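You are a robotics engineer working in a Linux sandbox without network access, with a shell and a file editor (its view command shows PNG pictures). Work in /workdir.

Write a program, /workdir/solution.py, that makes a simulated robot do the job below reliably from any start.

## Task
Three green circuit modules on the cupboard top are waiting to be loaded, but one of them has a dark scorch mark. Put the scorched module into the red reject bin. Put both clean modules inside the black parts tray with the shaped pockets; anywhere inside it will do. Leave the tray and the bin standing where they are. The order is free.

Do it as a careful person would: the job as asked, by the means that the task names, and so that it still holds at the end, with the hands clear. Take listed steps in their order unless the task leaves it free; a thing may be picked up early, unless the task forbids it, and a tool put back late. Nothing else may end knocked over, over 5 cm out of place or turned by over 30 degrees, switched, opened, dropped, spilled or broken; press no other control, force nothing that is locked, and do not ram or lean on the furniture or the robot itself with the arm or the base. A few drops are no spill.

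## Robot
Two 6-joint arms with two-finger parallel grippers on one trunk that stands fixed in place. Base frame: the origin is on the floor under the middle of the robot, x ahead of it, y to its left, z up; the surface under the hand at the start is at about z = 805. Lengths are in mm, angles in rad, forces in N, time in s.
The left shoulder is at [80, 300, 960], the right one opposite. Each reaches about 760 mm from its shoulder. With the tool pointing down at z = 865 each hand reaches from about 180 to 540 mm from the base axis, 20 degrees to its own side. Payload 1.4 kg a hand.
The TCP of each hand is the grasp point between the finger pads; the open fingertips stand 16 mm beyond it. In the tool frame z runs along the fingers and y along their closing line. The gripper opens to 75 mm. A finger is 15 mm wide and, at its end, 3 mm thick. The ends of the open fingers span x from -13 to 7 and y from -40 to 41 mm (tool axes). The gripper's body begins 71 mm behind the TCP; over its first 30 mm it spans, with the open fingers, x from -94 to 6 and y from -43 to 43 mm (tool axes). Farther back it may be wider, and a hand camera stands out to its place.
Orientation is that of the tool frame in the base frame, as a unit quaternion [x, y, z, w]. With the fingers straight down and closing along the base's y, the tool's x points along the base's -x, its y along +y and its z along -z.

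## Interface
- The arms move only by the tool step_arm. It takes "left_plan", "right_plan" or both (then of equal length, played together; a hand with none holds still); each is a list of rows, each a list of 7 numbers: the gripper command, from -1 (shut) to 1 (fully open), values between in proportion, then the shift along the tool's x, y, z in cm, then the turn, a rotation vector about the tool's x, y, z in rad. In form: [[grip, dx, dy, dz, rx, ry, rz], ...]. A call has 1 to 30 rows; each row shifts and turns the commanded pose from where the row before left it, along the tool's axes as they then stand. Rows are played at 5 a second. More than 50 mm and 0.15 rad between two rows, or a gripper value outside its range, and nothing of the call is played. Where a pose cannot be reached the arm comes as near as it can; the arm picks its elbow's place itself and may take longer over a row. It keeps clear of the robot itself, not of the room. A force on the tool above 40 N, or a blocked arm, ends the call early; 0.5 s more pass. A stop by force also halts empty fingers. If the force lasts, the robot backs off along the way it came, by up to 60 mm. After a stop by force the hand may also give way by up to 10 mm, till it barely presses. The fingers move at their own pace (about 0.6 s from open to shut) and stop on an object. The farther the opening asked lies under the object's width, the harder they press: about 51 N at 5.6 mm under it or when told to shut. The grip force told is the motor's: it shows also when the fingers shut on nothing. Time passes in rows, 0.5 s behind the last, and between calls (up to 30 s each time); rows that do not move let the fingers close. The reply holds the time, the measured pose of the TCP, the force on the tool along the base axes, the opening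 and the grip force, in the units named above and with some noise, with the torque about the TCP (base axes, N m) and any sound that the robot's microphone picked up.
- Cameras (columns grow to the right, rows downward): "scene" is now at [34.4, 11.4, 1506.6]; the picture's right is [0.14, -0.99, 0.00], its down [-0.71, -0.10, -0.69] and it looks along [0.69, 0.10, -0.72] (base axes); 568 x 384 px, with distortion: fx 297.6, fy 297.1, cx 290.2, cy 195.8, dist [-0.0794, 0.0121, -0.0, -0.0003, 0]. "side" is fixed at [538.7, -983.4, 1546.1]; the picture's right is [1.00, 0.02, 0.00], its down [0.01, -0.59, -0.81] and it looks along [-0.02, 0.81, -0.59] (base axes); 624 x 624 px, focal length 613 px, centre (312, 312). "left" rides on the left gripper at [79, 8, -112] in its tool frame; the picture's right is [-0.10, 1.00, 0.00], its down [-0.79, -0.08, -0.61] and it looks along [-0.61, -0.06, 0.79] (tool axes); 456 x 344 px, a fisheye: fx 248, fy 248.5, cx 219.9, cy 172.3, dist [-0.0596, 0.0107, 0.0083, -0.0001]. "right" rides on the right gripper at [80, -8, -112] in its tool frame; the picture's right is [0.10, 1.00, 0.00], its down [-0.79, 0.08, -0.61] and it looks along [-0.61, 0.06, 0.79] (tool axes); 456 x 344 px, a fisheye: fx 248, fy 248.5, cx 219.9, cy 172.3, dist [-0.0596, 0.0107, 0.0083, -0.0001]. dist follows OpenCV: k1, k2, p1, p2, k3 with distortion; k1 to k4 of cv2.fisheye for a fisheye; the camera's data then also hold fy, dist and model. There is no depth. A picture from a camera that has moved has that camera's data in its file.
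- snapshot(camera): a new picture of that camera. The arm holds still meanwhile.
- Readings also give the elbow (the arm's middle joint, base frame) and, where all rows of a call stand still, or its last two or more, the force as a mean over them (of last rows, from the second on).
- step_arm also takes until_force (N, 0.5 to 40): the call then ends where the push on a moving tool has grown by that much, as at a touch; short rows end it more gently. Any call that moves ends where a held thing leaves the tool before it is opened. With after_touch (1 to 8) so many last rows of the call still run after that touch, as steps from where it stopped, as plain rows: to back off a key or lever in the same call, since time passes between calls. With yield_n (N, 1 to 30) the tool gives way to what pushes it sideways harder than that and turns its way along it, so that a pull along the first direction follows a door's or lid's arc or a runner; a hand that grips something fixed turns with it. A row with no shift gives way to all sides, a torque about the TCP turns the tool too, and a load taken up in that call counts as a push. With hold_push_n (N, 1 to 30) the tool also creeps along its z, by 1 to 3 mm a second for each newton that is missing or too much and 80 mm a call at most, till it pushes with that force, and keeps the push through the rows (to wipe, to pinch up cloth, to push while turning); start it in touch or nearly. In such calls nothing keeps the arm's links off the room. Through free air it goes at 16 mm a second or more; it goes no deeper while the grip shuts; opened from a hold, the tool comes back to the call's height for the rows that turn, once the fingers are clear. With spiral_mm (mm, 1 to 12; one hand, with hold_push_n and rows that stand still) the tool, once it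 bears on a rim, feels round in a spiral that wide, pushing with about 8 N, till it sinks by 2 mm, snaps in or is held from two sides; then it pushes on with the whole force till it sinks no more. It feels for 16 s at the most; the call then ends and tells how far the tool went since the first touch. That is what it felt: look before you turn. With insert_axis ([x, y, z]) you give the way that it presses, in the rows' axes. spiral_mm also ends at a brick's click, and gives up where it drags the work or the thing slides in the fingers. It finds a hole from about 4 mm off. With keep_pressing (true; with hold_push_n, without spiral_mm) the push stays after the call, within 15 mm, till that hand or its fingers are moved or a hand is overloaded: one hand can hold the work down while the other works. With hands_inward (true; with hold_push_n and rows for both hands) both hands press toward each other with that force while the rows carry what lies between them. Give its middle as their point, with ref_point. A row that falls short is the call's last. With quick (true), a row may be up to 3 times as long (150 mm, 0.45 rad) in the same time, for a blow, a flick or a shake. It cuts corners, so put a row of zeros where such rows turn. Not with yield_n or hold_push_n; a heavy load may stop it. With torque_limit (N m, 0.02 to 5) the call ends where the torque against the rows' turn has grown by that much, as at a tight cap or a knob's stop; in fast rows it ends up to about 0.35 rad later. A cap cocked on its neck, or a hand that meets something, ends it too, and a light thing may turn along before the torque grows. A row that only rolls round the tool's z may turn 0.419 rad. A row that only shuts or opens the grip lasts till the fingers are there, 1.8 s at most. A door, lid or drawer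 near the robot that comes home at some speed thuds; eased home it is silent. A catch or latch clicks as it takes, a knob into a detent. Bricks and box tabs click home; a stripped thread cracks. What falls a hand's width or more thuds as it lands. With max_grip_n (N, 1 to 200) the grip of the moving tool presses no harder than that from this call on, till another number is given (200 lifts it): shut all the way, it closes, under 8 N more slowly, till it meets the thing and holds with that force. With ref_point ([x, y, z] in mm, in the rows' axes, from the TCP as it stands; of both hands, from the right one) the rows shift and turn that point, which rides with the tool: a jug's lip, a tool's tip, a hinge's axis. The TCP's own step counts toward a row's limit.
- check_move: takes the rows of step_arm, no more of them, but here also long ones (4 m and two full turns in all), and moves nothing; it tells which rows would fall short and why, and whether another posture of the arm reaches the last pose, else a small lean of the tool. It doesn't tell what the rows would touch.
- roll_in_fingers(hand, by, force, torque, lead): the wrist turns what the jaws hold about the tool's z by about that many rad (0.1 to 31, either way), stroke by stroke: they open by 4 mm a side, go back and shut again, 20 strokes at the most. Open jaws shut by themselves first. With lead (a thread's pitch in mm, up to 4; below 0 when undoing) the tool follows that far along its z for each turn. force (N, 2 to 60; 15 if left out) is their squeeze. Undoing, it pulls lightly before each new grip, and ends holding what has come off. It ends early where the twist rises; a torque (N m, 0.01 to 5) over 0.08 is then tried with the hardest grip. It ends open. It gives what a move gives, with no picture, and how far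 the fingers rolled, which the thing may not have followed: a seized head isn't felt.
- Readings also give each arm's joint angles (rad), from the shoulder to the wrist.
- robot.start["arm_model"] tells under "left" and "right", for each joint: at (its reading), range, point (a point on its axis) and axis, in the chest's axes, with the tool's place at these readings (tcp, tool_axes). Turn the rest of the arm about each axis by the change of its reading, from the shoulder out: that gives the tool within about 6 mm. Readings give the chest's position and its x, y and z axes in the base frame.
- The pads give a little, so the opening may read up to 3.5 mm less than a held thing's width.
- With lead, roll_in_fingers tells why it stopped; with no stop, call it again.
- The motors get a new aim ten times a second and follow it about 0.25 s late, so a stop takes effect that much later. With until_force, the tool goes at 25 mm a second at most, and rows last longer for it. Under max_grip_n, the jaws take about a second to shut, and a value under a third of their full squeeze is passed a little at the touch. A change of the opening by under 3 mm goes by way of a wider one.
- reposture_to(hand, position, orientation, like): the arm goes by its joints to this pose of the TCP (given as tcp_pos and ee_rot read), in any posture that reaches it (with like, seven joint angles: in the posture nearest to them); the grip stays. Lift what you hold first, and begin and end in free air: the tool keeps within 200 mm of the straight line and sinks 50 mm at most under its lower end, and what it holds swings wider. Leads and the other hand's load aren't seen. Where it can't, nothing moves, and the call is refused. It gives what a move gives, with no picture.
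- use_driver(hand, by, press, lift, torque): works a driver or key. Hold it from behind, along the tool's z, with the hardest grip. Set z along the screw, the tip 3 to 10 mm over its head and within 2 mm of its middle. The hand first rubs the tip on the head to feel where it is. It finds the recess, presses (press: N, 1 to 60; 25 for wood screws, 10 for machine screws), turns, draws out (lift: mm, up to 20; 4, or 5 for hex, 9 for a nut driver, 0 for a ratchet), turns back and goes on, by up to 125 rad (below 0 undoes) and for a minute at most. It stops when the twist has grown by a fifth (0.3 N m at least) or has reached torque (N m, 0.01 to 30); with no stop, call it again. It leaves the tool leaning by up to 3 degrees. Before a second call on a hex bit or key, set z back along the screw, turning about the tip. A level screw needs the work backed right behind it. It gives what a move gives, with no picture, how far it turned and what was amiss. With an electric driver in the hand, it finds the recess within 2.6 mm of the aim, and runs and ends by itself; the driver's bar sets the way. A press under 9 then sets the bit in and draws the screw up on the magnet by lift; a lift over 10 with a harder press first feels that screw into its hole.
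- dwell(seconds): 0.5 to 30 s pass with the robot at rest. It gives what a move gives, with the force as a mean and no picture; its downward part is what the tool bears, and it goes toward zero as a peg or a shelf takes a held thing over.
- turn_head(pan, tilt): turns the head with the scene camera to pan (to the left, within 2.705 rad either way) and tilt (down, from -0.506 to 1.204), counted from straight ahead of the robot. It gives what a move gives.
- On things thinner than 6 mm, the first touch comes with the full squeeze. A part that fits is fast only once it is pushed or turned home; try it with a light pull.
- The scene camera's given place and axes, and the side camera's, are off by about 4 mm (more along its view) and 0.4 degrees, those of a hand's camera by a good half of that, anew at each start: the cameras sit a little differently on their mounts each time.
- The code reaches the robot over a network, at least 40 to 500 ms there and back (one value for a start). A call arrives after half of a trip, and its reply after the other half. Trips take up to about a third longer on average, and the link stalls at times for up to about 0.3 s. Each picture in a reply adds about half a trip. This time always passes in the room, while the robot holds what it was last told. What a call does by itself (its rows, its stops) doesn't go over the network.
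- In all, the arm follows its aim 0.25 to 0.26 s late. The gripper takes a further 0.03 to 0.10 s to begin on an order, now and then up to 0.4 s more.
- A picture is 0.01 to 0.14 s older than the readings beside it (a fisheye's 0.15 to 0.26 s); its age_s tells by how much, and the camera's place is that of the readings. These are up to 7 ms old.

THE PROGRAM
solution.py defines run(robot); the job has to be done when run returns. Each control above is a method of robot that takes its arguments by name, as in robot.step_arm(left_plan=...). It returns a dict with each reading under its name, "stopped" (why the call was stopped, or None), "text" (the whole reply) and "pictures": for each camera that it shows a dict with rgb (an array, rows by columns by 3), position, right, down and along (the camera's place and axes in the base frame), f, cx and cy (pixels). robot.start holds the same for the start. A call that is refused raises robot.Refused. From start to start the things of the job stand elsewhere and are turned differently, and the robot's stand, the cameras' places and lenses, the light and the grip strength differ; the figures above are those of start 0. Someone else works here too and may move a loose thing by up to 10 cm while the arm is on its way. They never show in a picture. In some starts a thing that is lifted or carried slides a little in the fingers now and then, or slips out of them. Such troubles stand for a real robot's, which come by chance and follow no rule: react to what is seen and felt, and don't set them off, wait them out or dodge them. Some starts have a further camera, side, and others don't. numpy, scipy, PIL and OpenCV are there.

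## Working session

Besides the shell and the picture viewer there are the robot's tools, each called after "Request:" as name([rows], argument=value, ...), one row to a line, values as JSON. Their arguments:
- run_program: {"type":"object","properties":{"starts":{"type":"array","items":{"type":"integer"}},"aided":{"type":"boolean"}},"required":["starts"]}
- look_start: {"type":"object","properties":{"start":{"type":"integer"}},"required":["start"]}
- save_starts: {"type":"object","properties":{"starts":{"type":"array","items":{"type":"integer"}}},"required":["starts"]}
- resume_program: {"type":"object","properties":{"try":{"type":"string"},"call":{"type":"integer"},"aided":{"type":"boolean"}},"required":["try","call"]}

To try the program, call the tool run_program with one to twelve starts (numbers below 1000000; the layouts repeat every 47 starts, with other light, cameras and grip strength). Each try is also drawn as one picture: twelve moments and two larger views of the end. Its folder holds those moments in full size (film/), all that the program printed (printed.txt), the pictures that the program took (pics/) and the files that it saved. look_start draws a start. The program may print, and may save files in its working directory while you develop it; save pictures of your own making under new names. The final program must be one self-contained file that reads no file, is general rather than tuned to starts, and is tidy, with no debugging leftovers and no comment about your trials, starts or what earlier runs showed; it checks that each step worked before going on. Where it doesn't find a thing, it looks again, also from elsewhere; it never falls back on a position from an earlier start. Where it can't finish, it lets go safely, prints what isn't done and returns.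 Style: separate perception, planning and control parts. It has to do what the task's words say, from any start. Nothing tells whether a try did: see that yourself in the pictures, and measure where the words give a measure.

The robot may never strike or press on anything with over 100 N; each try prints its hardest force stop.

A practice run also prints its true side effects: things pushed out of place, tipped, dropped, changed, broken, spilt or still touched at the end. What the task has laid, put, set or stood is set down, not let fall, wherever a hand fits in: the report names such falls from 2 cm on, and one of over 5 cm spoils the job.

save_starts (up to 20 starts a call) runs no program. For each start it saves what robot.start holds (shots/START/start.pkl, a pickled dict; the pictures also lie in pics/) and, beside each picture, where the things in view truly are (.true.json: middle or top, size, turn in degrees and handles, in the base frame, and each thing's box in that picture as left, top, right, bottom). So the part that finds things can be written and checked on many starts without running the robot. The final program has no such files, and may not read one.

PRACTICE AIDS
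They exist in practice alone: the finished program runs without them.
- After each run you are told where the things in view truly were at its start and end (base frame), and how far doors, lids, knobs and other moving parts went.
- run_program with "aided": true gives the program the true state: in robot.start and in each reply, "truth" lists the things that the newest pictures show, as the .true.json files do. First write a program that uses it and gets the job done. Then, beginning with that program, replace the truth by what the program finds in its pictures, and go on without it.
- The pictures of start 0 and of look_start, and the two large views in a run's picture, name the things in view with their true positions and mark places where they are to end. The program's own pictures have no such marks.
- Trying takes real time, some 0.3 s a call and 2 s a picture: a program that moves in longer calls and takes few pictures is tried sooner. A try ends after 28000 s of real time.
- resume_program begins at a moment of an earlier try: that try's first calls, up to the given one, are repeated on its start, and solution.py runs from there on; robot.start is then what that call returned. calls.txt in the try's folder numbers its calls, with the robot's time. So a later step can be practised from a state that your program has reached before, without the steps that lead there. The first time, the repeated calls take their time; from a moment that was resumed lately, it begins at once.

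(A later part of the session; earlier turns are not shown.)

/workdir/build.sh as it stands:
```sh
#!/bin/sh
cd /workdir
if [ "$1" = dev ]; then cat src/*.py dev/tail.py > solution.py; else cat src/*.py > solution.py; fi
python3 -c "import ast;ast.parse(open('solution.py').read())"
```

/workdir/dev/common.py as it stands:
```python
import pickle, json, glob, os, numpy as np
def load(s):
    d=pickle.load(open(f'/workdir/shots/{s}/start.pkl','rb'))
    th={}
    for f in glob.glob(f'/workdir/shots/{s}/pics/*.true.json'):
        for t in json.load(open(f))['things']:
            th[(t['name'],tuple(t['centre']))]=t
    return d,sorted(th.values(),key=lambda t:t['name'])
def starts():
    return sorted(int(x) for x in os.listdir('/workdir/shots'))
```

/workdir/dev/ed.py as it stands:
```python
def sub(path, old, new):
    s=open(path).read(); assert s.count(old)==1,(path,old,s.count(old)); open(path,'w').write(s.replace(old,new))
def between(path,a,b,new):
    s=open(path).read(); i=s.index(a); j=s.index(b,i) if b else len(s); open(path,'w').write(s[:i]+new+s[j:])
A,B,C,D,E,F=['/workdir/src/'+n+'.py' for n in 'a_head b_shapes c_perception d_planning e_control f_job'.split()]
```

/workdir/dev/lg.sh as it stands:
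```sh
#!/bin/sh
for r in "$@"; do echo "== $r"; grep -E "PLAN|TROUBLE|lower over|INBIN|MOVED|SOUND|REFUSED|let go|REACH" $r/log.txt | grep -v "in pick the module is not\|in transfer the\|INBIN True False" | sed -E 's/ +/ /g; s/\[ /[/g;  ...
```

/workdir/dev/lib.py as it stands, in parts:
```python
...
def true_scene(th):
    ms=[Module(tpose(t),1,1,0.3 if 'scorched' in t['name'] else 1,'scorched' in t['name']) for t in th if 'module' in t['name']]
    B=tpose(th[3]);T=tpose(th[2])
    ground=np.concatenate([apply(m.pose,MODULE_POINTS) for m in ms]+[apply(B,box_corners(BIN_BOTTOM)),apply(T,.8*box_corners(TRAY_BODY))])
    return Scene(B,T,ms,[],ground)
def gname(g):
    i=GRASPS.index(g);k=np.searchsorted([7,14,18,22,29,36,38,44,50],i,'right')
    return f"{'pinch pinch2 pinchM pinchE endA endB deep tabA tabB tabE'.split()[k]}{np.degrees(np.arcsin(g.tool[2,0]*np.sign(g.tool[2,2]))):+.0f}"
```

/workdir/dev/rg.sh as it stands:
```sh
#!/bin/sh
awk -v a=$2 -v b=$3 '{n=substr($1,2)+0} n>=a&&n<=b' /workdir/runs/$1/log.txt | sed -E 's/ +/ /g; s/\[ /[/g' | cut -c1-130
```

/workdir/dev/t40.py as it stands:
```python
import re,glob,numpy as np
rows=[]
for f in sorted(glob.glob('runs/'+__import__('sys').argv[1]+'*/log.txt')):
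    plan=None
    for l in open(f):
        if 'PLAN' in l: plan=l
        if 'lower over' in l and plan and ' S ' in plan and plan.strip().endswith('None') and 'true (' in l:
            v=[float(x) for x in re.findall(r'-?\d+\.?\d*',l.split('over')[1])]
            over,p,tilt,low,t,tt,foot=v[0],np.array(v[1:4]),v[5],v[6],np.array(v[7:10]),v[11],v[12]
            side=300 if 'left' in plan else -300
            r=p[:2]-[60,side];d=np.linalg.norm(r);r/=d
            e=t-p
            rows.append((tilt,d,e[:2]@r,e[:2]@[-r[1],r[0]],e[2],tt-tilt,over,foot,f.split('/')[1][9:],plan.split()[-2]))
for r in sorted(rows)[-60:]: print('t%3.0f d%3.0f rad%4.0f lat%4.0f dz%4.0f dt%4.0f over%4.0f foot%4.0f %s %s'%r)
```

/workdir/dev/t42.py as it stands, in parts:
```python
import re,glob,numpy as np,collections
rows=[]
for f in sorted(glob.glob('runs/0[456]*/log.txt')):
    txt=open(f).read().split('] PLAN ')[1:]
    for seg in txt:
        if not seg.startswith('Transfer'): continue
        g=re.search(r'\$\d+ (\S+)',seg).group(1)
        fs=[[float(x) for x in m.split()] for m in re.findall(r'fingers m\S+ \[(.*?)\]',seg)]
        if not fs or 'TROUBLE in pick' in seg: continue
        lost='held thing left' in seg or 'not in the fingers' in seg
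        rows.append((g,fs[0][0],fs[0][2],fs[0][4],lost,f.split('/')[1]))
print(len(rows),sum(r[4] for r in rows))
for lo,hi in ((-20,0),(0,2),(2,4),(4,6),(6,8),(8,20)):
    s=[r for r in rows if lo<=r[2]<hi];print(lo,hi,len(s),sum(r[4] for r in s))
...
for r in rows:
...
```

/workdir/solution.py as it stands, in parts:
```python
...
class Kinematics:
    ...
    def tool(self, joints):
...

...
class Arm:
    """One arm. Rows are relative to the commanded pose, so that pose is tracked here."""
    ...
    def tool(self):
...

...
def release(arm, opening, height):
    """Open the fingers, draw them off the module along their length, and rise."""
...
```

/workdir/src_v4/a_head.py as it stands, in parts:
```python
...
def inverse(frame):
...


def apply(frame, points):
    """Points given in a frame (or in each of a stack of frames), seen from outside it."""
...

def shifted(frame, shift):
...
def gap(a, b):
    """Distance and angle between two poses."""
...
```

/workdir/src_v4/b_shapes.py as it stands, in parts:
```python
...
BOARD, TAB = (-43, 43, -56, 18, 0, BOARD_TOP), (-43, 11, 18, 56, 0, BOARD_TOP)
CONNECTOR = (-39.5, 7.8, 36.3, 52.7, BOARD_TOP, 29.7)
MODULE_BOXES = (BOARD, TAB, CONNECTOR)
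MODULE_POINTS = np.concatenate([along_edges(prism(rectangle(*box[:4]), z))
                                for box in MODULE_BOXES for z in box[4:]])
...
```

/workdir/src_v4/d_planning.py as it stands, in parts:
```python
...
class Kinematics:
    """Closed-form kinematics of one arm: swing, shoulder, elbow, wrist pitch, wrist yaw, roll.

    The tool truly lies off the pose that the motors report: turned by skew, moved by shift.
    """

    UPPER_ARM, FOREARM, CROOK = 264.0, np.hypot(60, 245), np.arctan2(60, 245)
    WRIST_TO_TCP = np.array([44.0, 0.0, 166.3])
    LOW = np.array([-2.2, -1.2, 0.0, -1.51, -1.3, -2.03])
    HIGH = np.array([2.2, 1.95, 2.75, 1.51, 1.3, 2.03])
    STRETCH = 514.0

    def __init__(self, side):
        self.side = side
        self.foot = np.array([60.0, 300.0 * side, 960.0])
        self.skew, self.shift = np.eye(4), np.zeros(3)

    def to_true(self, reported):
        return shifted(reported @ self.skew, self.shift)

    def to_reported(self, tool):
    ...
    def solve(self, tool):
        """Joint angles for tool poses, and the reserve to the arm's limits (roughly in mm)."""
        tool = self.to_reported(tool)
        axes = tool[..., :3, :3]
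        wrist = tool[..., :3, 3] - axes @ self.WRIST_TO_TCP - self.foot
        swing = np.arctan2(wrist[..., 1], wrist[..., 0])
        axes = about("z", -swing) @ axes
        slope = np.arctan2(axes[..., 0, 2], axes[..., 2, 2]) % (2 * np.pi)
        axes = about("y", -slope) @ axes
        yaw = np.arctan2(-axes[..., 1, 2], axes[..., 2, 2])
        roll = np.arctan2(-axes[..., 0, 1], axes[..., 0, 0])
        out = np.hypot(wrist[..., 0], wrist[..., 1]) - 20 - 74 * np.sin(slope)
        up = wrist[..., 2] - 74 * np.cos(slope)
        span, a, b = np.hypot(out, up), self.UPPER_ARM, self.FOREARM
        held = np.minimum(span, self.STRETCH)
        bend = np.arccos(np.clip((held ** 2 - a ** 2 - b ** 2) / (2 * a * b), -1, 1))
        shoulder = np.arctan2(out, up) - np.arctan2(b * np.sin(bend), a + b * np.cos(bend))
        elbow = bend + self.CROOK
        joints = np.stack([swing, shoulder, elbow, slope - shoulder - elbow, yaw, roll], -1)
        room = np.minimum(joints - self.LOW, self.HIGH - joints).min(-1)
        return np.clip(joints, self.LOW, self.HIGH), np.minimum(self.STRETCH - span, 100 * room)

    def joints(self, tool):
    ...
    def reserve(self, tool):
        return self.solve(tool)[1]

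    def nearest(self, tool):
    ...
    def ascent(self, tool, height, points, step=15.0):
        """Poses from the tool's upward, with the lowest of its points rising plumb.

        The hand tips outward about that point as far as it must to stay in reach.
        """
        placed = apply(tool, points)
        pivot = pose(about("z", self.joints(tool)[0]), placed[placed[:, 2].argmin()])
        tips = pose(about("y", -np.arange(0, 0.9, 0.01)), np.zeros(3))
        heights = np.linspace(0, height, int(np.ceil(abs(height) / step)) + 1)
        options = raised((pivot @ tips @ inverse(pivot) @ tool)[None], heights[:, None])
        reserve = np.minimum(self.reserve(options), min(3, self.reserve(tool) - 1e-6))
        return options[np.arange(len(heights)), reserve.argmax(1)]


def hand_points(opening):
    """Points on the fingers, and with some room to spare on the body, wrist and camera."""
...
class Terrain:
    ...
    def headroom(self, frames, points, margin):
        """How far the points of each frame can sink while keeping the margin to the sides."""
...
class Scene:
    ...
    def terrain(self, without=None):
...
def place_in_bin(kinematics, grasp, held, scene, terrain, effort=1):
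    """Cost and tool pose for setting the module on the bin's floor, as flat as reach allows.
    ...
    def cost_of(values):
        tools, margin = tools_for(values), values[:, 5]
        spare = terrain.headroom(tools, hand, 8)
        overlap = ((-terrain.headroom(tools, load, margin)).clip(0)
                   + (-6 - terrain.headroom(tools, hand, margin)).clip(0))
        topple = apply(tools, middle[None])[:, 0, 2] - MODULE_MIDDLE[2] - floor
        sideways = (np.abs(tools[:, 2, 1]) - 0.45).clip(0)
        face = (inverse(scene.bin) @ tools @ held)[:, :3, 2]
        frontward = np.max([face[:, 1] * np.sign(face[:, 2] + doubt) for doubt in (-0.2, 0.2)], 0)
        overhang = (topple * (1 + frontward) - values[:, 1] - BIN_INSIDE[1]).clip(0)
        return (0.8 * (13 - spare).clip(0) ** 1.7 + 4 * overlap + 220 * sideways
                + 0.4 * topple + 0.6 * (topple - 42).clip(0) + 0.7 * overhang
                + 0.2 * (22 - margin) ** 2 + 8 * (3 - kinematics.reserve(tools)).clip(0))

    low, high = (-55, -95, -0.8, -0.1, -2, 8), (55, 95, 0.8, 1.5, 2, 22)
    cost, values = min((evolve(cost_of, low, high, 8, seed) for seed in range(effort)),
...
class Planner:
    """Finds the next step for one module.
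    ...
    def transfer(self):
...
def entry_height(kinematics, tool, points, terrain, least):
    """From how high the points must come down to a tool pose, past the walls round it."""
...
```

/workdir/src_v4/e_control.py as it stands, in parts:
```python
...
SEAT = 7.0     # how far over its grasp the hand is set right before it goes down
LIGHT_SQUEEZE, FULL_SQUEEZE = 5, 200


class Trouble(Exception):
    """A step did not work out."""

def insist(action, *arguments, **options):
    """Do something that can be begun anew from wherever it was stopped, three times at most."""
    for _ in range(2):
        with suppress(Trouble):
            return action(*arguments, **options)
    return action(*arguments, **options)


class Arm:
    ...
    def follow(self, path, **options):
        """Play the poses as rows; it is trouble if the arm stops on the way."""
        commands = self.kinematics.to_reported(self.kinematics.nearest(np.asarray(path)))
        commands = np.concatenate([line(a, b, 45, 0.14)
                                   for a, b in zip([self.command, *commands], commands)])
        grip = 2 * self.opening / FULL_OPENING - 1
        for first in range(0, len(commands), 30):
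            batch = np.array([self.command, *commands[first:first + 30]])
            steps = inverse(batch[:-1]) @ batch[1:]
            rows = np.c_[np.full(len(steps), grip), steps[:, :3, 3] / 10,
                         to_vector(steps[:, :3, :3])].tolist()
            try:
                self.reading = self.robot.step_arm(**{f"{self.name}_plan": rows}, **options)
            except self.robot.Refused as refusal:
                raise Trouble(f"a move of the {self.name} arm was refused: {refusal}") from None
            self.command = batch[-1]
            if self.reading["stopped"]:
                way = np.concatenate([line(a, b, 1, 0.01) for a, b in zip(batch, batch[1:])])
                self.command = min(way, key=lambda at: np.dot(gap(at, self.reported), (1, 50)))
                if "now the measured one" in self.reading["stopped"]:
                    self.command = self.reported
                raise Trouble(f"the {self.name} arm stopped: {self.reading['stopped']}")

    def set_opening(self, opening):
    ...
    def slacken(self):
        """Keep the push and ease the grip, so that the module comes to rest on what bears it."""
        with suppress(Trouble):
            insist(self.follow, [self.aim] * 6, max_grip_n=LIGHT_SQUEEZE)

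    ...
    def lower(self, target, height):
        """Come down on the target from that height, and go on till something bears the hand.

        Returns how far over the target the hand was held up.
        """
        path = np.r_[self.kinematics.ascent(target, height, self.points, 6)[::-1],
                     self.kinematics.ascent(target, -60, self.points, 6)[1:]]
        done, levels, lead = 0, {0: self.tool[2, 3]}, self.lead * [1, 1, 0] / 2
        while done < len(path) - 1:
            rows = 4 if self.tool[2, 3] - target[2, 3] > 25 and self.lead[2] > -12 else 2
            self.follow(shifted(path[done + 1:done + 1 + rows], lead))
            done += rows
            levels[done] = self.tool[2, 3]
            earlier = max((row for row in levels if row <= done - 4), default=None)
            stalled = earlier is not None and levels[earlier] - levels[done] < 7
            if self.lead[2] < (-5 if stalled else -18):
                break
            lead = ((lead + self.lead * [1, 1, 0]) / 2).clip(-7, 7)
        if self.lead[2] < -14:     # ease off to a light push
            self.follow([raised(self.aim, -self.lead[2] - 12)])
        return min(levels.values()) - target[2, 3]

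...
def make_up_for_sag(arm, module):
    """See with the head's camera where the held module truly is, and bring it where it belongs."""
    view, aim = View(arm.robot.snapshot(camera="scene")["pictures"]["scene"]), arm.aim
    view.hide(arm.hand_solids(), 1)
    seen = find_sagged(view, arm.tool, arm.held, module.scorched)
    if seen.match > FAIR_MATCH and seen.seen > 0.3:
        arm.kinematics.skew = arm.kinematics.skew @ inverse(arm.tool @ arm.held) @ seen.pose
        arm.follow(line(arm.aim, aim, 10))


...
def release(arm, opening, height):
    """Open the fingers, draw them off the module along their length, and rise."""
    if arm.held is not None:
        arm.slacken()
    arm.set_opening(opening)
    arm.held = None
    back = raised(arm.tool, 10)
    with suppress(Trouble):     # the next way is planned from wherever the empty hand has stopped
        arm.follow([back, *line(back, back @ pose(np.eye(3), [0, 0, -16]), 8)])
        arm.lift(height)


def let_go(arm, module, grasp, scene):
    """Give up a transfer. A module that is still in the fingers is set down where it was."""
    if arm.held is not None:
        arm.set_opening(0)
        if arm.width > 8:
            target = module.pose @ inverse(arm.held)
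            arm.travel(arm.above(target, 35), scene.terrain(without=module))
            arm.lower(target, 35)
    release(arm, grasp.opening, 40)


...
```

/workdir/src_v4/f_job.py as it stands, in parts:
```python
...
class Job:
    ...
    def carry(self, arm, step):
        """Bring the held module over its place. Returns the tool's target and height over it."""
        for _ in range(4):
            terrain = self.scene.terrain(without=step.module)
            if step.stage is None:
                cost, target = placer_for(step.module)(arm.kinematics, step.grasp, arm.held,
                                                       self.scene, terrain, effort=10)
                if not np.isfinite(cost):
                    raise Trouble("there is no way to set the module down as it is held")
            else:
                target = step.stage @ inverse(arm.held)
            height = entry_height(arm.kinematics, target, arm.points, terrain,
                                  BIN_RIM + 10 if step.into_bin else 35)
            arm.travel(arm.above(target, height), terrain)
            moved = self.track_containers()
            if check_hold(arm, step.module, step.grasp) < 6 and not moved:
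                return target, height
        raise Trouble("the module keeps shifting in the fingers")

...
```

```bash
cd /workdir/dev && python3 - <<'E'
from ed import *
sub(E,'''        arm.kinematics.skew = arm.kinematics.skew @ inverse(arm.tool @ arm.held) @ seen.pose
''','''        sag = inverse(arm.tool) @ seen.pose @ inverse(arm.held)
        arm.kinematics.skew = arm.kinematics.skew @ sag
''')
sub(E,'''            self.follow(shifted(path[done + 1:done + 1 + rows], lead))''','''            insist(self.follow, shifted(path[done + 1:done + 1 + rows], lead))''')
sub(E,'''        arm.slacken()
    arm.set_opening(opening)
''','''        arm.slacken()
    insist(arm.set_opening, opening)
''')
sub(D,'''    STRETCH = 514.0
''','''    STRETCH = 514.0
    STEADY = 12.0     # with less reserve than this, the nearly straight arm tends to sway
''')
sub(D,'''-np.arange(0, 0.9, 0.01)''','''-np.arange(0, 0.9, 0.003)''')
sub(D,'''        reserve = np.minimum(self.reserve(options), min(3, self.reserve(tool) - 1e-6))
''','''        wanted = np.minimum(self.STEADY, self.reserve(tool) - 1e-6 + 0.1 * heights.clip(0))
        reserve = np.minimum(self.reserve(options), wanted[:, None])
''')
sub(D,'''        spare = terrain.headroom(tools, hand, 8)
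''','''        spare, reserve = terrain.headroom(tools, hand, 8), kinematics.reserve(tools)
''')
sub(D,'''                + 0.2 * (22 - margin) ** 2 + 8 * (3 - kinematics.reserve(tools)).clip(0))
''','''                + 0.2 * (22 - margin) ** 2
                + 0.6 * (kinematics.STEADY - reserve).clip(0) + 8 * (3 - reserve).clip(0))
''')
E
cat > t43.py <<'E'
from lib import *
import sys
from multiprocessing import Pool
arms={'left':Kinematics(1),'right':Kinematics(-1)}
def one(s):
    sc=true_scene(load(s)[1]);m=[m for m in sc.waiting if m.scorched][0];sc.waiting=[m]
    for i in range(4):
        st=Planner(arms,sc,m,Counter()).transfer()
        if not np.isfinite(st.cost): return f'{s} none'
        if st.stage is None: break
        m.pose=st.stage
    ter=sc.terrain(m);g=st.grasp;k=arms[st.hand];held=inverse(g.tool)
    c,T=place_in_bin(k,g,held,sc,ter,10);P=inverse(sc.bin)@T@held
    pts=np.r_[hand_points(0),apply(held,MODULE_POINTS)]
    h=entry_height(k,T,pts,ter,135);A=k.ascent(T,h,pts,6)
    jump=max(gap(a,b)[1] for a,b in zip(A,A[1:]))
    return f'{s} n{i} {gname(g)} ${c:.0f} sp{ter.headroom(T,hand_points(g.parting),8):.0f} drop{apply(P,[0,0,15])[2]-19:.0f} res{k.reserve(T):.0f} h{h} tip{np.degrees(gap(A[0],A[-1])[1]):.0f} j{np.degrees(jump):.1f} room{ter.headroom(A[2:],pts,8).min():.0f}'
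if __name__=='__main__':
    with Pool(2) as p: print(' | '.join(p.map(one,[int(a) for a in sys.argv[1:]])))
E
python3 t43.py 2 3 4 5 6 8 14 17 19 20 23 27 29 30 31 32 36 39 41 42 44 45
```

```text
2 n0 pinchE-12 $27 sp12 drop37 res3 h135 tip10 j0.5 room12 | 3 n1 pinch2+12 $43 sp13 drop44 res11 h185 tip12 j0.7 room12 | 4 n0 pinchE+0 $98 sp1 drop50 res3 h155 tip11 j0.5 room6 | 5 n0 endA+0 $28 sp13 drop50 res12 h165 tip11 j0.5 room12 | 6 n0 pinch2+0 $24 sp15 drop45 res12 h175 tip14 j0.7 room12 | 8 n0 pinchE-25 $46 sp9 drop51 res3 h175 tip14 j0.5 room12 | 14 n1 endA+0 $40 sp12 drop56 res4 h165 tip12 j0.5 room12 | 17 n0 pinch2+0 $27 sp25 drop44 res12 h135 tip11 j0.7 room12 | 19 n0 deep-12 $39 sp9 drop46 res3 h135 tip10 j0.5 room12 | 20 n0 pinch2+24 $8 sp18 drop19 res12 h165 tip14 j0.7 room12 | 23 n1 pinch2+12 $36 sp12 drop42 res4 h185 tip15 j0.7 room12 | 27 n0 pinchE-12 $23 sp13 drop30 res5 h135 tip10 j0.5 room12 | 29 n0 pinchE+12 $33 sp13 drop39 res13 h175 tip13 j0.7 room12 | 30 n0 endA+0 $21 sp12 drop42 res9 h135 tip9 j0.5 room12 | 31 n0 pinchE+0 $31 sp13 drop44 res6 h135 tip10 j0.5 room12 | 32 n0 pinchM+0 $30 sp15 drop48 res12 h175 tip13 j0.7 room12 | 36 n0 pinch2-12 $32 sp14 drop44 res13 h175 tip13 j0.7 room12 | 39 n1 deep-12 $60 sp5 drop46 res3 h185 tip14 j0.5 room12 | 41 n0 pinch2+12 $34 sp38 drop39 res43 h175 tip7 j0.7 room12 | 42 n0 deep-12 $35 sp11 drop48 res4 h175 tip13 j0.5 room12 | 44 n0 pinch2+0 $26 sp15 drop46 res12 h175 tip14 j0.7 room12 | 45 n0 pinchE-12 $90 sp1 drop51 res3 h185 tip15 j0.7 room12
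```

```bash
cd /workdir/dev && python3 - <<'E'
from ed import *
sub(F,'''BIN_RIM + 10 if step.into_bin else 35''','''BIN_RIM + 45 if step.into_bin else 35''')
E
cd .. && ./build.sh dev
```

```text
(no output)
```

Request:
run_program(starts=[490,515,474,509,277,249,262,45], aided=true)

```text
start 490: the program ran to its end; ended at 610 s after 362 calls; force stops 0; side effects: mod on the floor; mod was dropped, not set down; scorched control module was let fall 99 cm into its place; picture: runs/070_start490/film.png
truly, at the start (base frame, mm): scorched control module middle [463.0, -404.0, 820.0], turned 157.0 degrees; red reject bin middle [646.0, -470.0, 867.0], turned -161.0 degrees; control module middle [453.0, -208.0, 820.0], turned 126.0 degrees; high parts tray middle [606.0, 215.0, 847.0], turned 46.0 degrees; control module middle [620.0, -224.0, 820.0], turned 38.0 degrees
truly, at the end (base frame, mm): scorched control module middle [176.0, -471.0, 15.0], turned 153.0 degrees; red reject bin middle [647.0, -470.0, 867.0], turned -161.0 degrees; control module middle [619.0, 304.0, 886.0], turned 2.0 degrees; high parts tray middle [606.0, 215.0, 847.0], turned 46.0 degrees; control module middle [547.0, 173.0, 886.0], turned 55.0 degrees
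Looking again: the module is out of reach for this grasp.
Looking again: the fingers did not get round the module.
Looking again: the module is not where it was seen.
Looking again: the fingers did not get round the module.
Looking again: the fingers did not get round the module.
Looking again: the module is not where it was seen.
Looking again: the module is not where it was seen.
Looking again: the module is not where it was seen.
Looking again: the module is not where it was seen.
Looking again: the module is not where it was seen.
All three modules are sorted.

start 515: the program ran to its end; ended at 292 s after 184 calls; force stops 0; side effects: none; picture: runs/070_start515/film.png
truly, at the start (base frame, mm): scorched control module middle [426.0, -207.0, 820.0], turned 89.0 degrees; red reject bin middle [784.0, -318.0, 867.0], turned -180.0 degrees; control module middle [442.0, -90.0, 820.0], turned 105.0 degrees; high parts tray middle [559.0, 273.0, 847.0], turned 61.0 degrees; control module middle [639.0, -85.0, 820.0], turned 79.0 degrees
truly, at the end (base frame, mm): scorched control module middle [791.0, -340.0, 853.0], turned 96.0 degrees; red reject bin middle [784.0, -318.0, 867.0], turned -180.0 degrees; control module middle [512.0, 359.0, 886.0], turned 109.0 degrees; high parts tray middle [559.0, 273.0, 847.0], turned 61.0 degrees; control module middle [496.0, 213.0, 886.0], turned -166.0 degrees
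truly, parts that move: right stock cupboard door turns from 0 (shut) to 88 (open) degrees: 0 at the start, 0 to 0 on the way, 0 at the end
Looking again: the module is not where it was seen.
All three modules are sorted.

start 474: the program ran to its end; ended at 331 s after 241 calls; force stops 0; side effects: none; picture: runs/070_start474/film.png
truly, at the start (base frame, mm): scorched control module middle [446.0, -392.0, 820.0], turned -137.0 degrees; red reject bin middle [802.0, -375.0, 867.0], turned 25.0 degrees; control module middle [468.0, -227.0, 820.0], turned -122.0 degrees; high parts tray middle [609.0, 213.0, 847.0], turned -97.0 degrees; control module middle [684.0, -138.0, 820.0], turned 118.0 degrees
truly, at the end (base frame, mm): scorched control module middle [798.0, -369.0, 824.0], turned -74.0 degrees; red reject bin middle [802.0, -375.0, 867.0], turned 25.0 degrees; control module middle [538.0, 164.0, 886.0], turned 124.0 degrees; high parts tray middle [609.0, 213.0, 847.0], turned -97.0 degrees; control module middle [546.0, 315.0, 886.0], turned 104.0 degrees
truly, parts that move: right stock cupboard door turns from 0 (shut) to 88 (open) degrees: 0 at the start, 0 to 0 on the way, 0 at the end
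Looking again: the right arm stopped: stopped in row 9 (right hand): the held thing left the tool; the commanded pose is now the measured one.
All three modules are sorted.

start 509: the program ran to its end; ended at 650 s after 420 calls; force stops 0; side effects: none; picture: runs/070_start509/film.png
truly, at the start (base frame, mm): scorched control module middle [560.0, -160.0, 820.0], turned -126.0 degrees; red reject bin middle [815.0, -226.0, 867.0], turned 173.0 degrees; control module middle [539.0, 7.0, 820.0], turned -110.0 degrees; high parts tray middle [667.0, 418.0, 847.0], turned 19.0 degrees; control module middle [746.0, 55.0, 820.0], turned -94.0 degrees
truly, at the end (base frame, mm): scorched control module middle [826.0, -254.0, 824.0], turned -60.0 degrees; red reject bin middle [815.0, -226.0, 867.0], turned 173.0 degrees; control module middle [586.0, 463.0, 886.0], turned 147.0 degrees; high parts tray middle [667.0, 418.0, 847.0], turned 20.0 degrees; control module middle [642.0, 338.0, 886.0], turned 68.0 degrees
Looking again: the module is not where it was seen.
Looking again: the fingers did not shut on the module as planned.
Looking again: the right arm stopped: stopped in row 13 (right hand): the held thing left the tool; the commanded pose is now the measured one.
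Looking again: the right arm stopped: stopped in row 8 (right hand): the held thing left the tool; the commanded pose is now the measured one.
All three modules are sorted.

start 277: the program ran to its end; ended at 491 s after 255 calls; force stops 1, the hardest at 40 N; side effects: none; picture: runs/070_start277/film.png
truly, at the start (base frame, mm): scorched control module middle [441.0, -81.0, 820.0], turned 50.0 degrees; red reject bin middle [789.0, -43.0, 867.0], turned 95.0 degrees; control module middle [432.0, 99.0, 820.0], turned -112.0 degrees; high parts tray middle [570.0, 539.0, 847.0], turned -29.0 degrees; control module middle [606.0, 39.0, 820.0], turned 177.0 degrees
truly, at the end (base frame, mm): scorched control module middle [792.0, -44.0, 824.0], turned -78.0 degrees; red reject bin middle [788.0, -43.0, 867.0], turned 95.0 degrees; control module middle [483.0, 536.0, 886.0], turned 106.0 degrees; high parts tray middle [570.0, 539.0, 847.0], turned -30.0 degrees; control module middle [590.0, 419.0, 883.0], turned -154.0 degrees
Looking again: the module is not where it was seen.
Looking again: the fingers did not shut on the module as planned.
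Looking again: the fingers did not shut on the module as planned.
Looking again: the left arm stopped: stopped in row 2 (left hand): the force on the tool passed its limit at 40 N (the readings are from after the stop); the commanded pose is now the measured one.
Looking again: the module is out of reach for this grasp.
All three modules are sorted.

start 249: the program ran to its end; ended at 298 s after 202 calls; force stops 0; side effects: none; picture: runs/070_start249/film.png
truly, at the start (base frame, mm): scorched control module middle [424.0, -122.0, 820.0], turned -80.0 degrees; red reject bin middle [775.0, -77.0, 867.0], turned -152.0 degrees; control module middle [388.0, 106.0, 820.0], turned 85.0 degrees; high parts tray middle [627.0, 383.0, 847.0], turned 1.0 degrees; control module middle [560.0, 52.0, 820.0], turned 20.0 degrees
truly, at the end (base frame, mm): scorched control module middle [778.0, -55.0, 824.0], turned -33.0 degrees; red reject bin middle [776.0, -76.0, 867.0], turned -152.0 degrees; control module middle [564.0, 431.0, 886.0], turned 139.0 degrees; high parts tray middle [627.0, 383.0, 847.0], turned 1.0 degrees; control module middle [653.0, 303.0, 886.0], turned 50.0 degrees
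truly, parts that move: middle stock cupboard door turns from 0 (shut) to 88 (open) degrees: 0 at the start, 0 to 0 on the way, 0 at the end
Looking again: the module is not in the fingers as it should be.
Looking again: the left arm stopped: stopped in row 8 (left hand): the held thing left the tool; the commanded pose is now the measured one.
All three modules are sorted.

start 262: the program ran to its end; ended at 374 s after 215 calls; force stops 0; side effects: none; picture: runs/070_start262/film.png
truly, at the start (base frame, mm): scorched control module middle [385.0, -267.0, 820.0], turned -101.0 degrees; red reject bin middle [747.0, -351.0, 867.0], turned -26.0 degrees; control module middle [482.0, -126.0, 820.0], turned -92.0 degrees; high parts tray middle [562.0, 244.0, 847.0], turned -88.0 degrees; control module middle [623.0, -91.0, 820.0], turned 171.0 degrees
truly, at the end (base frame, mm): scorched control module middle [746.0, -383.0, 824.0], turned 161.0 degrees; red reject bin middle [748.0, -352.0, 867.0], turned -26.0 degrees; control module middle [492.0, 176.0, 886.0], turned 134.0 degrees; high parts tray middle [562.0, 244.0, 847.0], turned -88.0 degrees; control module middle [596.0, 313.0, 886.0], turned 142.0 degrees
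All three modules are sorted.

start 45: the program ran to its end; ended at 243 s after 173 calls; force stops 0; side effects: none; picture: runs/070_start45/film.png
truly, at the start (base frame, mm): scorched control module middle [426.0, -207.0, 820.0], turned 89.0 degrees; red reject bin middle [784.0, -318.0, 867.0], turned -180.0 degrees; control module middle [442.0, -90.0, 820.0], turned 105.0 degrees; high parts tray middle [559.0, 273.0, 847.0], turned 61.0 degrees; control module middle [639.0, -85.0, 820.0], turned 79.0 degrees
truly, at the end (base frame, mm): scorched control module middle [797.0, -300.0, 824.0], turned 168.0 degrees; red reject bin middle [784.0, -318.0, 867.0], turned -180.0 degrees; control module middle [515.0, 357.0, 886.0], turned 110.0 degrees; high parts tray middle [559.0, 273.0, 847.0], turned 61.0 degrees; control module middle [488.0, 204.0, 886.0], turned -161.0 degrees
truly, parts that move: right stock cupboard door turns from 0 (shut) to 88 (open) degrees: 0 at the start, 0 to 0 on the way, 0 at the end
All three modules are sorted.
```

```bash
cd /workdir && ./build.sh; b=$(ls runs | tail -1 | cut -c1-3); echo batch $b; python3 dev/t40.py $b
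```

```text
batch 070
t 18 d599 rad   5 lat -12 dz  15 dt -18 over -37 foot 809 490 pinch2+24
t 67 d737 rad -14 lat   2 dz   4 dt   6 over  -4 foot 809 277 deep+0
t 69 d690 rad  -1 lat  -3 dz  -6 dt   0 over   6 foot 809 262 pinchE-12
t 75 d735 rad  -7 lat  -0 dz  -0 dt  -1 over  -0 foot 809 474 deep+0
t 78 d716 rad   7 lat  -4 dz  -1 dt  -1 over  -2 foot 809 45 pinchE-12
t 78 d764 rad   2 lat   0 dz  -1 dt   0 over  -0 foot 809 249 endA+0
t 81 d748 rad  -2 lat   7 dz  -3 dt   0 over   1 foot 809 509 deep+0
t 87 d729 rad   0 lat  -5 dz  -4 dt   1 over   2 foot 809 515 pinchE-25
```

```bash
cd /workdir && sh dev/lg.sh runs/070_start490 | cut -c1-125 | grep -v "let go"
```

```text
== runs/070_start490
[8] left c [456 -206 805 125] $27 pinch2+42 None
[12] TROUBLE in pick out of reach for this grasp
[20] right c [456 -206 805 125] $37 pinch2+0 [449 -85 805 -48 ]
[49] lower over -2.650464294537869 pred [451 -87 815] yaw -48 tilt 2 low 798 true ([453, -102, 829], -47, 8, [805, 853])
[58] left c [456 -101 805 -47] $14 pinch+34 None
[88] lower over -2.2376570912106217 pred [622 299 884] yaw 1 tilt 3 low 868 true ([621, 304, 888], 1, 3, [871, 906])
[96] right S [466 -401 805 156] $15 pinch2+24 None
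[133] TROUBLE in follow the right arm stopped: stopped in row 3 (right hand): the held thing left the tool; the commanded pos
[142] lower over -36.5204741428538 pred [641 -444 808] yaw -166 tilt 18 low 772 true ([643, -457, 824], -168, 0, [809, 839])
[149] INBIN True True
[153] right c [623 -222 805 38] $38 pinch+42 None
[165] TROUBLE in pick the fingers did not get round the module
[172] right c [628 -220 805 36] $44 pinch+24 [444 -39 805 34 ]
[175] TROUBLE in sight not where it was seen
[182] right c [628 -220 805 36] $48 pinch+34 [444 -39 805 34 ]
[194] TROUBLE in pick the fingers did not get round the module
[201] right c [628 -220 805 37 ] $47 pinch+42 None
[214] TROUBLE in pick the fingers did not get round the module
[221] right c [628 -220 805 36] $53 pinch+24 [444 -39 805 34 ]
[224] TROUBLE in sight not where it was seen
[231] right c [628 -220 805 36] $56 endA-12 [438 -45 805 34]
[235] TROUBLE in sight not where it was seen
[243] right c [628 -220 805 36] $56 endA-25 [466 -49 805 47]
[247] TROUBLE in sight not where it was seen
[255] right c [628 -220 805 36] $57 endB+34 [466 -49 805 47]
[261] TROUBLE in sight not where it was seen
[268] right c [639 -224 805 43] $56 endB+24 [444 -39 805 34 ]
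[271] TROUBLE in sight not where it was seen
[278] right c [639 -224 805 43] $57 pinch+34 [444 -39 805 34 ]
[279] SOUND heard: thud
[313] lower over -0.95909579127283 pred [454 -29 822 ] yaw 34 tilt 4 low 803 true ([460, -42, 825], 35, 5, [805, 846])
[321] left c [463 -41 805 34] $13 pinch2-12 None
[353] lower over -6.631637646619652 pred [552 176 881] yaw 60 tilt 3 low 863 true ([549, 174, 887], 60, 2, [869, 905])
[362] none
```

View /workdir/runs/070_start490/film.png

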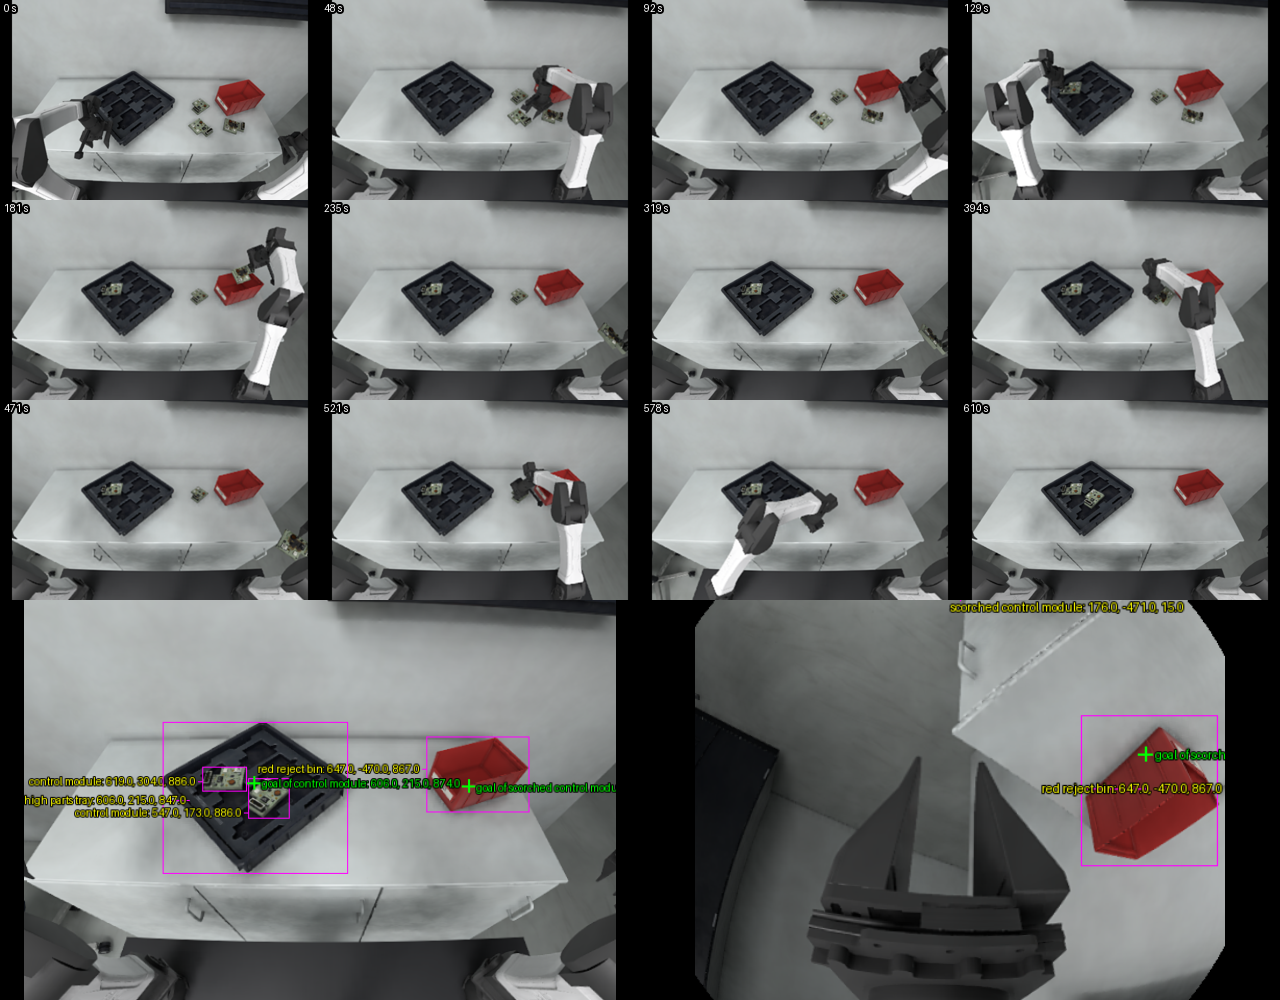

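```bash
cd /workdir && sh dev/rg.sh 070_start490 132 147 | grep move | sed -E 's/F \[[^]]*\]//' ; sed -i "s#runs/0\[456\]\*#runs/07*#" dev/t42.py; python3 dev/t42.py | tail -8
```

```text
[132] move 4 [648.4 -475.1 914.7] lag [-1.2 0.4 6.5]  w 0.0
[134] move 4 [650.6 -476.9 889.3] lag [-0.2 -1. 6.8]  w 0.0
[135] move 2 [648.1 -475. 865.5] lag [-2.1 0.1 -4.8]  w 0.0
[136] move 2 [648.5 -475.5 852.2] lag [-2.3 -0.2 -6.2]  w 0.0
[137] move 2 [649.2 -475.3 840.3] lag [-1.9 -0.1 -6. ]  w 0.0
[138] move 2 [650.3 -475.8 839.9] lag [-0.7 -0.6 5.5]  w 0.0
[139] move 2 [653.3 -478.3 840.9] lag [2.8 -3.4 18.5]  w 0.0
[140] move 1 [653.1 -478.4 841.6] lag [2.6 -3.5 12.5]  w 0.0
[143] move 6 [653.2 -477.8 841.5] lag [2.7 -2.9 12.4]  w 0.0
[144] move 2 [653.2 -477.7 841.9] lag [2.7 -2.8 12.8]  w 10.7
[145] move 3 [639.2 -475.1 849.2] lag [-4.4 2.1 -15.5]  w 10.7
[146] move 12 [637.8 -473.5 1027.5] lag [-1.1 2.1 -17.6]  w 10.7
[147] move 28 [594.7 -498.5 1027.2] lag [-1.4 -0. -3.8]  w 10.8
8 20 0 0
{'pinch2': (23, 2), 'pinch': (7, 2), 'endA': (3, 1), 'pinchE': (3, 0), 'deep': (4, 1), 'endB': (1, 0)}
('pinch+0', -0.1, 0.6, -0.1) 070_start249
('pinch+24', 3.6, 5.1, -1.6) 070_start249
('pinch2+0', 0.4, 1.6, 0.0) 070_start474
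('pinch2+24', 1.7, 0.6, -3.0) 070_start490
('deep-12', -1.5, 3.5, -1.7) 070_start509
('endA-12', 0.9, 4.2, -3.1) 070_start509
```

```bash
cd /workdir && for r in 249 474 509; do python3 - $r <<'E'
import sys,re
for seg in open(f'/workdir/runs/070_start{sys.argv[1]}/log.txt').read().split('] PLAN ')[1:]:
    if 'held thing left' in seg or 'not in the fingers' in seg:
        L=seg.split('\n');i=next(i for i,l in enumerate(L) if 'TROUBLE' in l)
        print(sys.argv[1],re.sub(' +',' ',L[0])[9:90],'res',re.findall(r'res (-?\d+)',seg)[-1:],'|',re.sub(' +',' ',[l for l in L[:i] if 'move' in l][-1])[:38],[l for l in L[:i] if 'move' in l][-1][-7:],'|',re.findall(r'row \d+|in check_hold',L[i]))
E
done
cd dev && python3 - <<'E'
from ed import *
sub(D,'''"""Joint angles for tool poses, and the reserve to the arm's limits (roughly in mm)."""''','''"""Joint angles for tool poses, the reach that is left, and the angle to the next stop."""''')
sub(D,'''        return np.clip(joints, self.LOW, self.HIGH), np.minimum(self.STRETCH - span, 100 * room)
''','''        return np.clip(joints, self.LOW, self.HIGH), self.STRETCH - span, room
''')
sub(D,'''        return self.solve(tool)[1]
''','''        """How far the poses lie within the arm's limits, roughly in mm."""
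        _, reach, room = self.solve(tool)
        return np.minimum(reach, 100 * room)
''')
sub(D,'''# with less reserve than this,''','''# with less reach left than this,''')
sub(D,'''        wanted = np.minimum(self.STEADY, self.reserve(tool) - 1e-6 + 0.1 * heights.clip(0))
        reserve = np.minimum(self.reserve(options), wanted[:, None])
        return options[np.arange(len(heights)), reserve.argmax(1)]
''','''        steady = np.minimum(self.STEADY, self.solve(tool)[1] - 1e-6 + 0.1 * heights.clip(0))
        lack = (10 * (min(3, self.reserve(tool) - 1e-6) - self.reserve(options)).clip(0)
                + (steady[:, None] - self.solve(options)[1]).clip(0))
        return options[np.arange(len(heights)), lack.argmin(1)]
''')
sub(E,'''def insist(action, *arguments, **options):
    """Do something that can be begun anew from wherever it was stopped, three times at most."""
    for _ in range(2):
        with suppress(Trouble):
''','''class Overload(Trouble):
    """A move was ended by the force reading, which friction alone can raise at long reach."""


def insist(action, *arguments, despite=Trouble, **options):
    """Do something that can be begun anew from wherever it was stopped, three times at most."""
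    for _ in range(2):
        with suppress(despite):
''')
sub(E,'''                raise Trouble(f"the {self.name} arm stopped: {self.reading['stopped']}")
''','''                kind = Overload if "force" in self.reading["stopped"] else Trouble
                raise kind(f"the {self.name} arm stopped: {self.reading['stopped']}")
''')
sub(E,'''[self.aim] * 6, max_grip_n''','''[self.aim] * 6, despite=Overload, max_grip_n''')
sub(E,'''            insist(self.follow, shifted(path[done + 1:done + 1 + rows], lead))
''','''            insist(self.follow, shifted(path[done + 1:done + 1 + rows], lead), despite=Overload)
            if self.width < NARROWEST_GRIP:
                raise Trouble("the module has slipped out of the fingers")
''')
sub(E,'''LIGHT_SQUEEZE, FULL_SQUEEZE = 5, 200
''','''LIGHT_SQUEEZE, FULL_SQUEEZE = 5, 200
NARROWEST_GRIP = 8.0
''')
sub(E,'''        if arm.width > 8:
''','''        if arm.width > NARROWEST_GRIP:
''')
sub(E,'''    insist(arm.set_opening, opening)
''','''    insist(arm.set_opening, opening)
    if arm.width < SOCKET_WIDTH:     # the tips have got into the socket, and only come out shut
        insist(arm.set_opening, 0)
''')
sub(B,'''MODULE_BOXES = (BOARD, TAB, CONNECTOR)
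''','''SOCKET_WIDTH = 14.0
MODULE_BOXES = (BOARD, TAB, CONNECTOR)
''')
E
grep -n "solve(" ../src/*.py | grep -v linalg | cut -c1-110; python3 t43.py 5 20 45; cd ..; ./build.sh dev; awk 'length>100' src/*.py
```

```text
249 right S [ 424.1 -121.1 805. -80.3] $125 pinch+0 [395. -33.4 805. -46.2] res ['29'] | [63] move 5 [415.3 3.8 871. ] lag [0.8 ] w 0.0 | ['in check_hold']
249 left c [560.4 52.5 805. 20.3] $16 pinch+24 None res ['52'] | [153] move 2 [523.1 91.4 863.5] lag [   w 15.5 | ['row 8']
474 right c [ 464.9 -230.1 805. -122.7] $42 pinch2+0 [ 460.2 -168.6 805. 92.7] res ['29'] | [74] move 2 [ 506. -243.8 865.8] lag [  w 15.7 | ['row 9']
509 right S [ 567.3 -104.5 805. 168.2] $172 deep-12 None res ['12'] | [188] move 2 [ 571.6 -158.9 876.9] lag  w 45.7 | ['row 13']
509 right S [548.3 -91.8 805. 179.5] $177 endA-12 None res ['15'] | [256] move 2 [ 562.5 -143.4 861.7] lag  w 45.4 | ['row 8']
../src/d_planning.py:42:    def solve(self, tool):
../src/d_planning.py:65:        return self.solve(tool)[0]
../src/d_planning.py:69:        _, reach, room = self.solve(tool)
../src/d_planning.py:102:        steady = np.minimum(self.STEADY, self.solve(tool)[1] - 1e-6 + 0.1 * heights.c
../src/d_planning.py:104:                + (steady[:, None] - self.solve(options)[1]).clip(0))
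5 n0 endA+0 $28 sp13 drop50 res12 h165 tip11 j0.5 room12 | 20 n0 pinch2+24 $8 sp18 drop19 res12 h165 tip14 j0.7 room12 | 45 n0 pinchE-12 $90 sp1 drop51 res3 h185 tip15 j0.7 room12
```

```bash
cd /workdir && ./build.sh && cat >> solution.py <<'E'


def run(robot):
    arm = Arm(robot, "right")
    arm.opening = 0
    release(arm, 28.6, 150)
    print(arm.width, arm.tool[:3, 3])
    robot.snapshot(camera="right")
E
```

```text
(no output)
```

Request:
resume_program(try="070_start490", call=143, aided=true)

```text
start 490: the program ran to its end; ended at 221 s after 5 calls; force stops 0; side effects: none; picture: runs/071_start490/film.png
truly, at the start (base frame, mm): scorched control module middle [463.0, -404.0, 820.0], turned 157.0 degrees; red reject bin middle [646.0, -470.0, 867.0], turned -161.0 degrees; control module middle [453.0, -208.0, 820.0], turned 126.0 degrees; high parts tray middle [606.0, 215.0, 847.0], turned 46.0 degrees; control module middle [620.0, -224.0, 820.0], turned 38.0 degrees
truly, at the end (base frame, mm): scorched control module middle [642.0, -462.0, 824.0], turned -166.0 degrees; red reject bin middle [647.0, -470.0, 867.0], turned -161.0 degrees; control module middle [619.0, 304.0, 886.0], turned 2.0 degrees; high parts tray middle [606.0, 215.0, 847.0], turned 46.0 degrees; control module middle [620.0, -224.0, 820.0], turned 38.0 degrees
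0.1 [ 644.6 -491.7 1007.3]
```

```bash
cd /workdir && ./build.sh && cp solution.py final_v5.py && cp -r src src_v5
```

```text
(no output)
```

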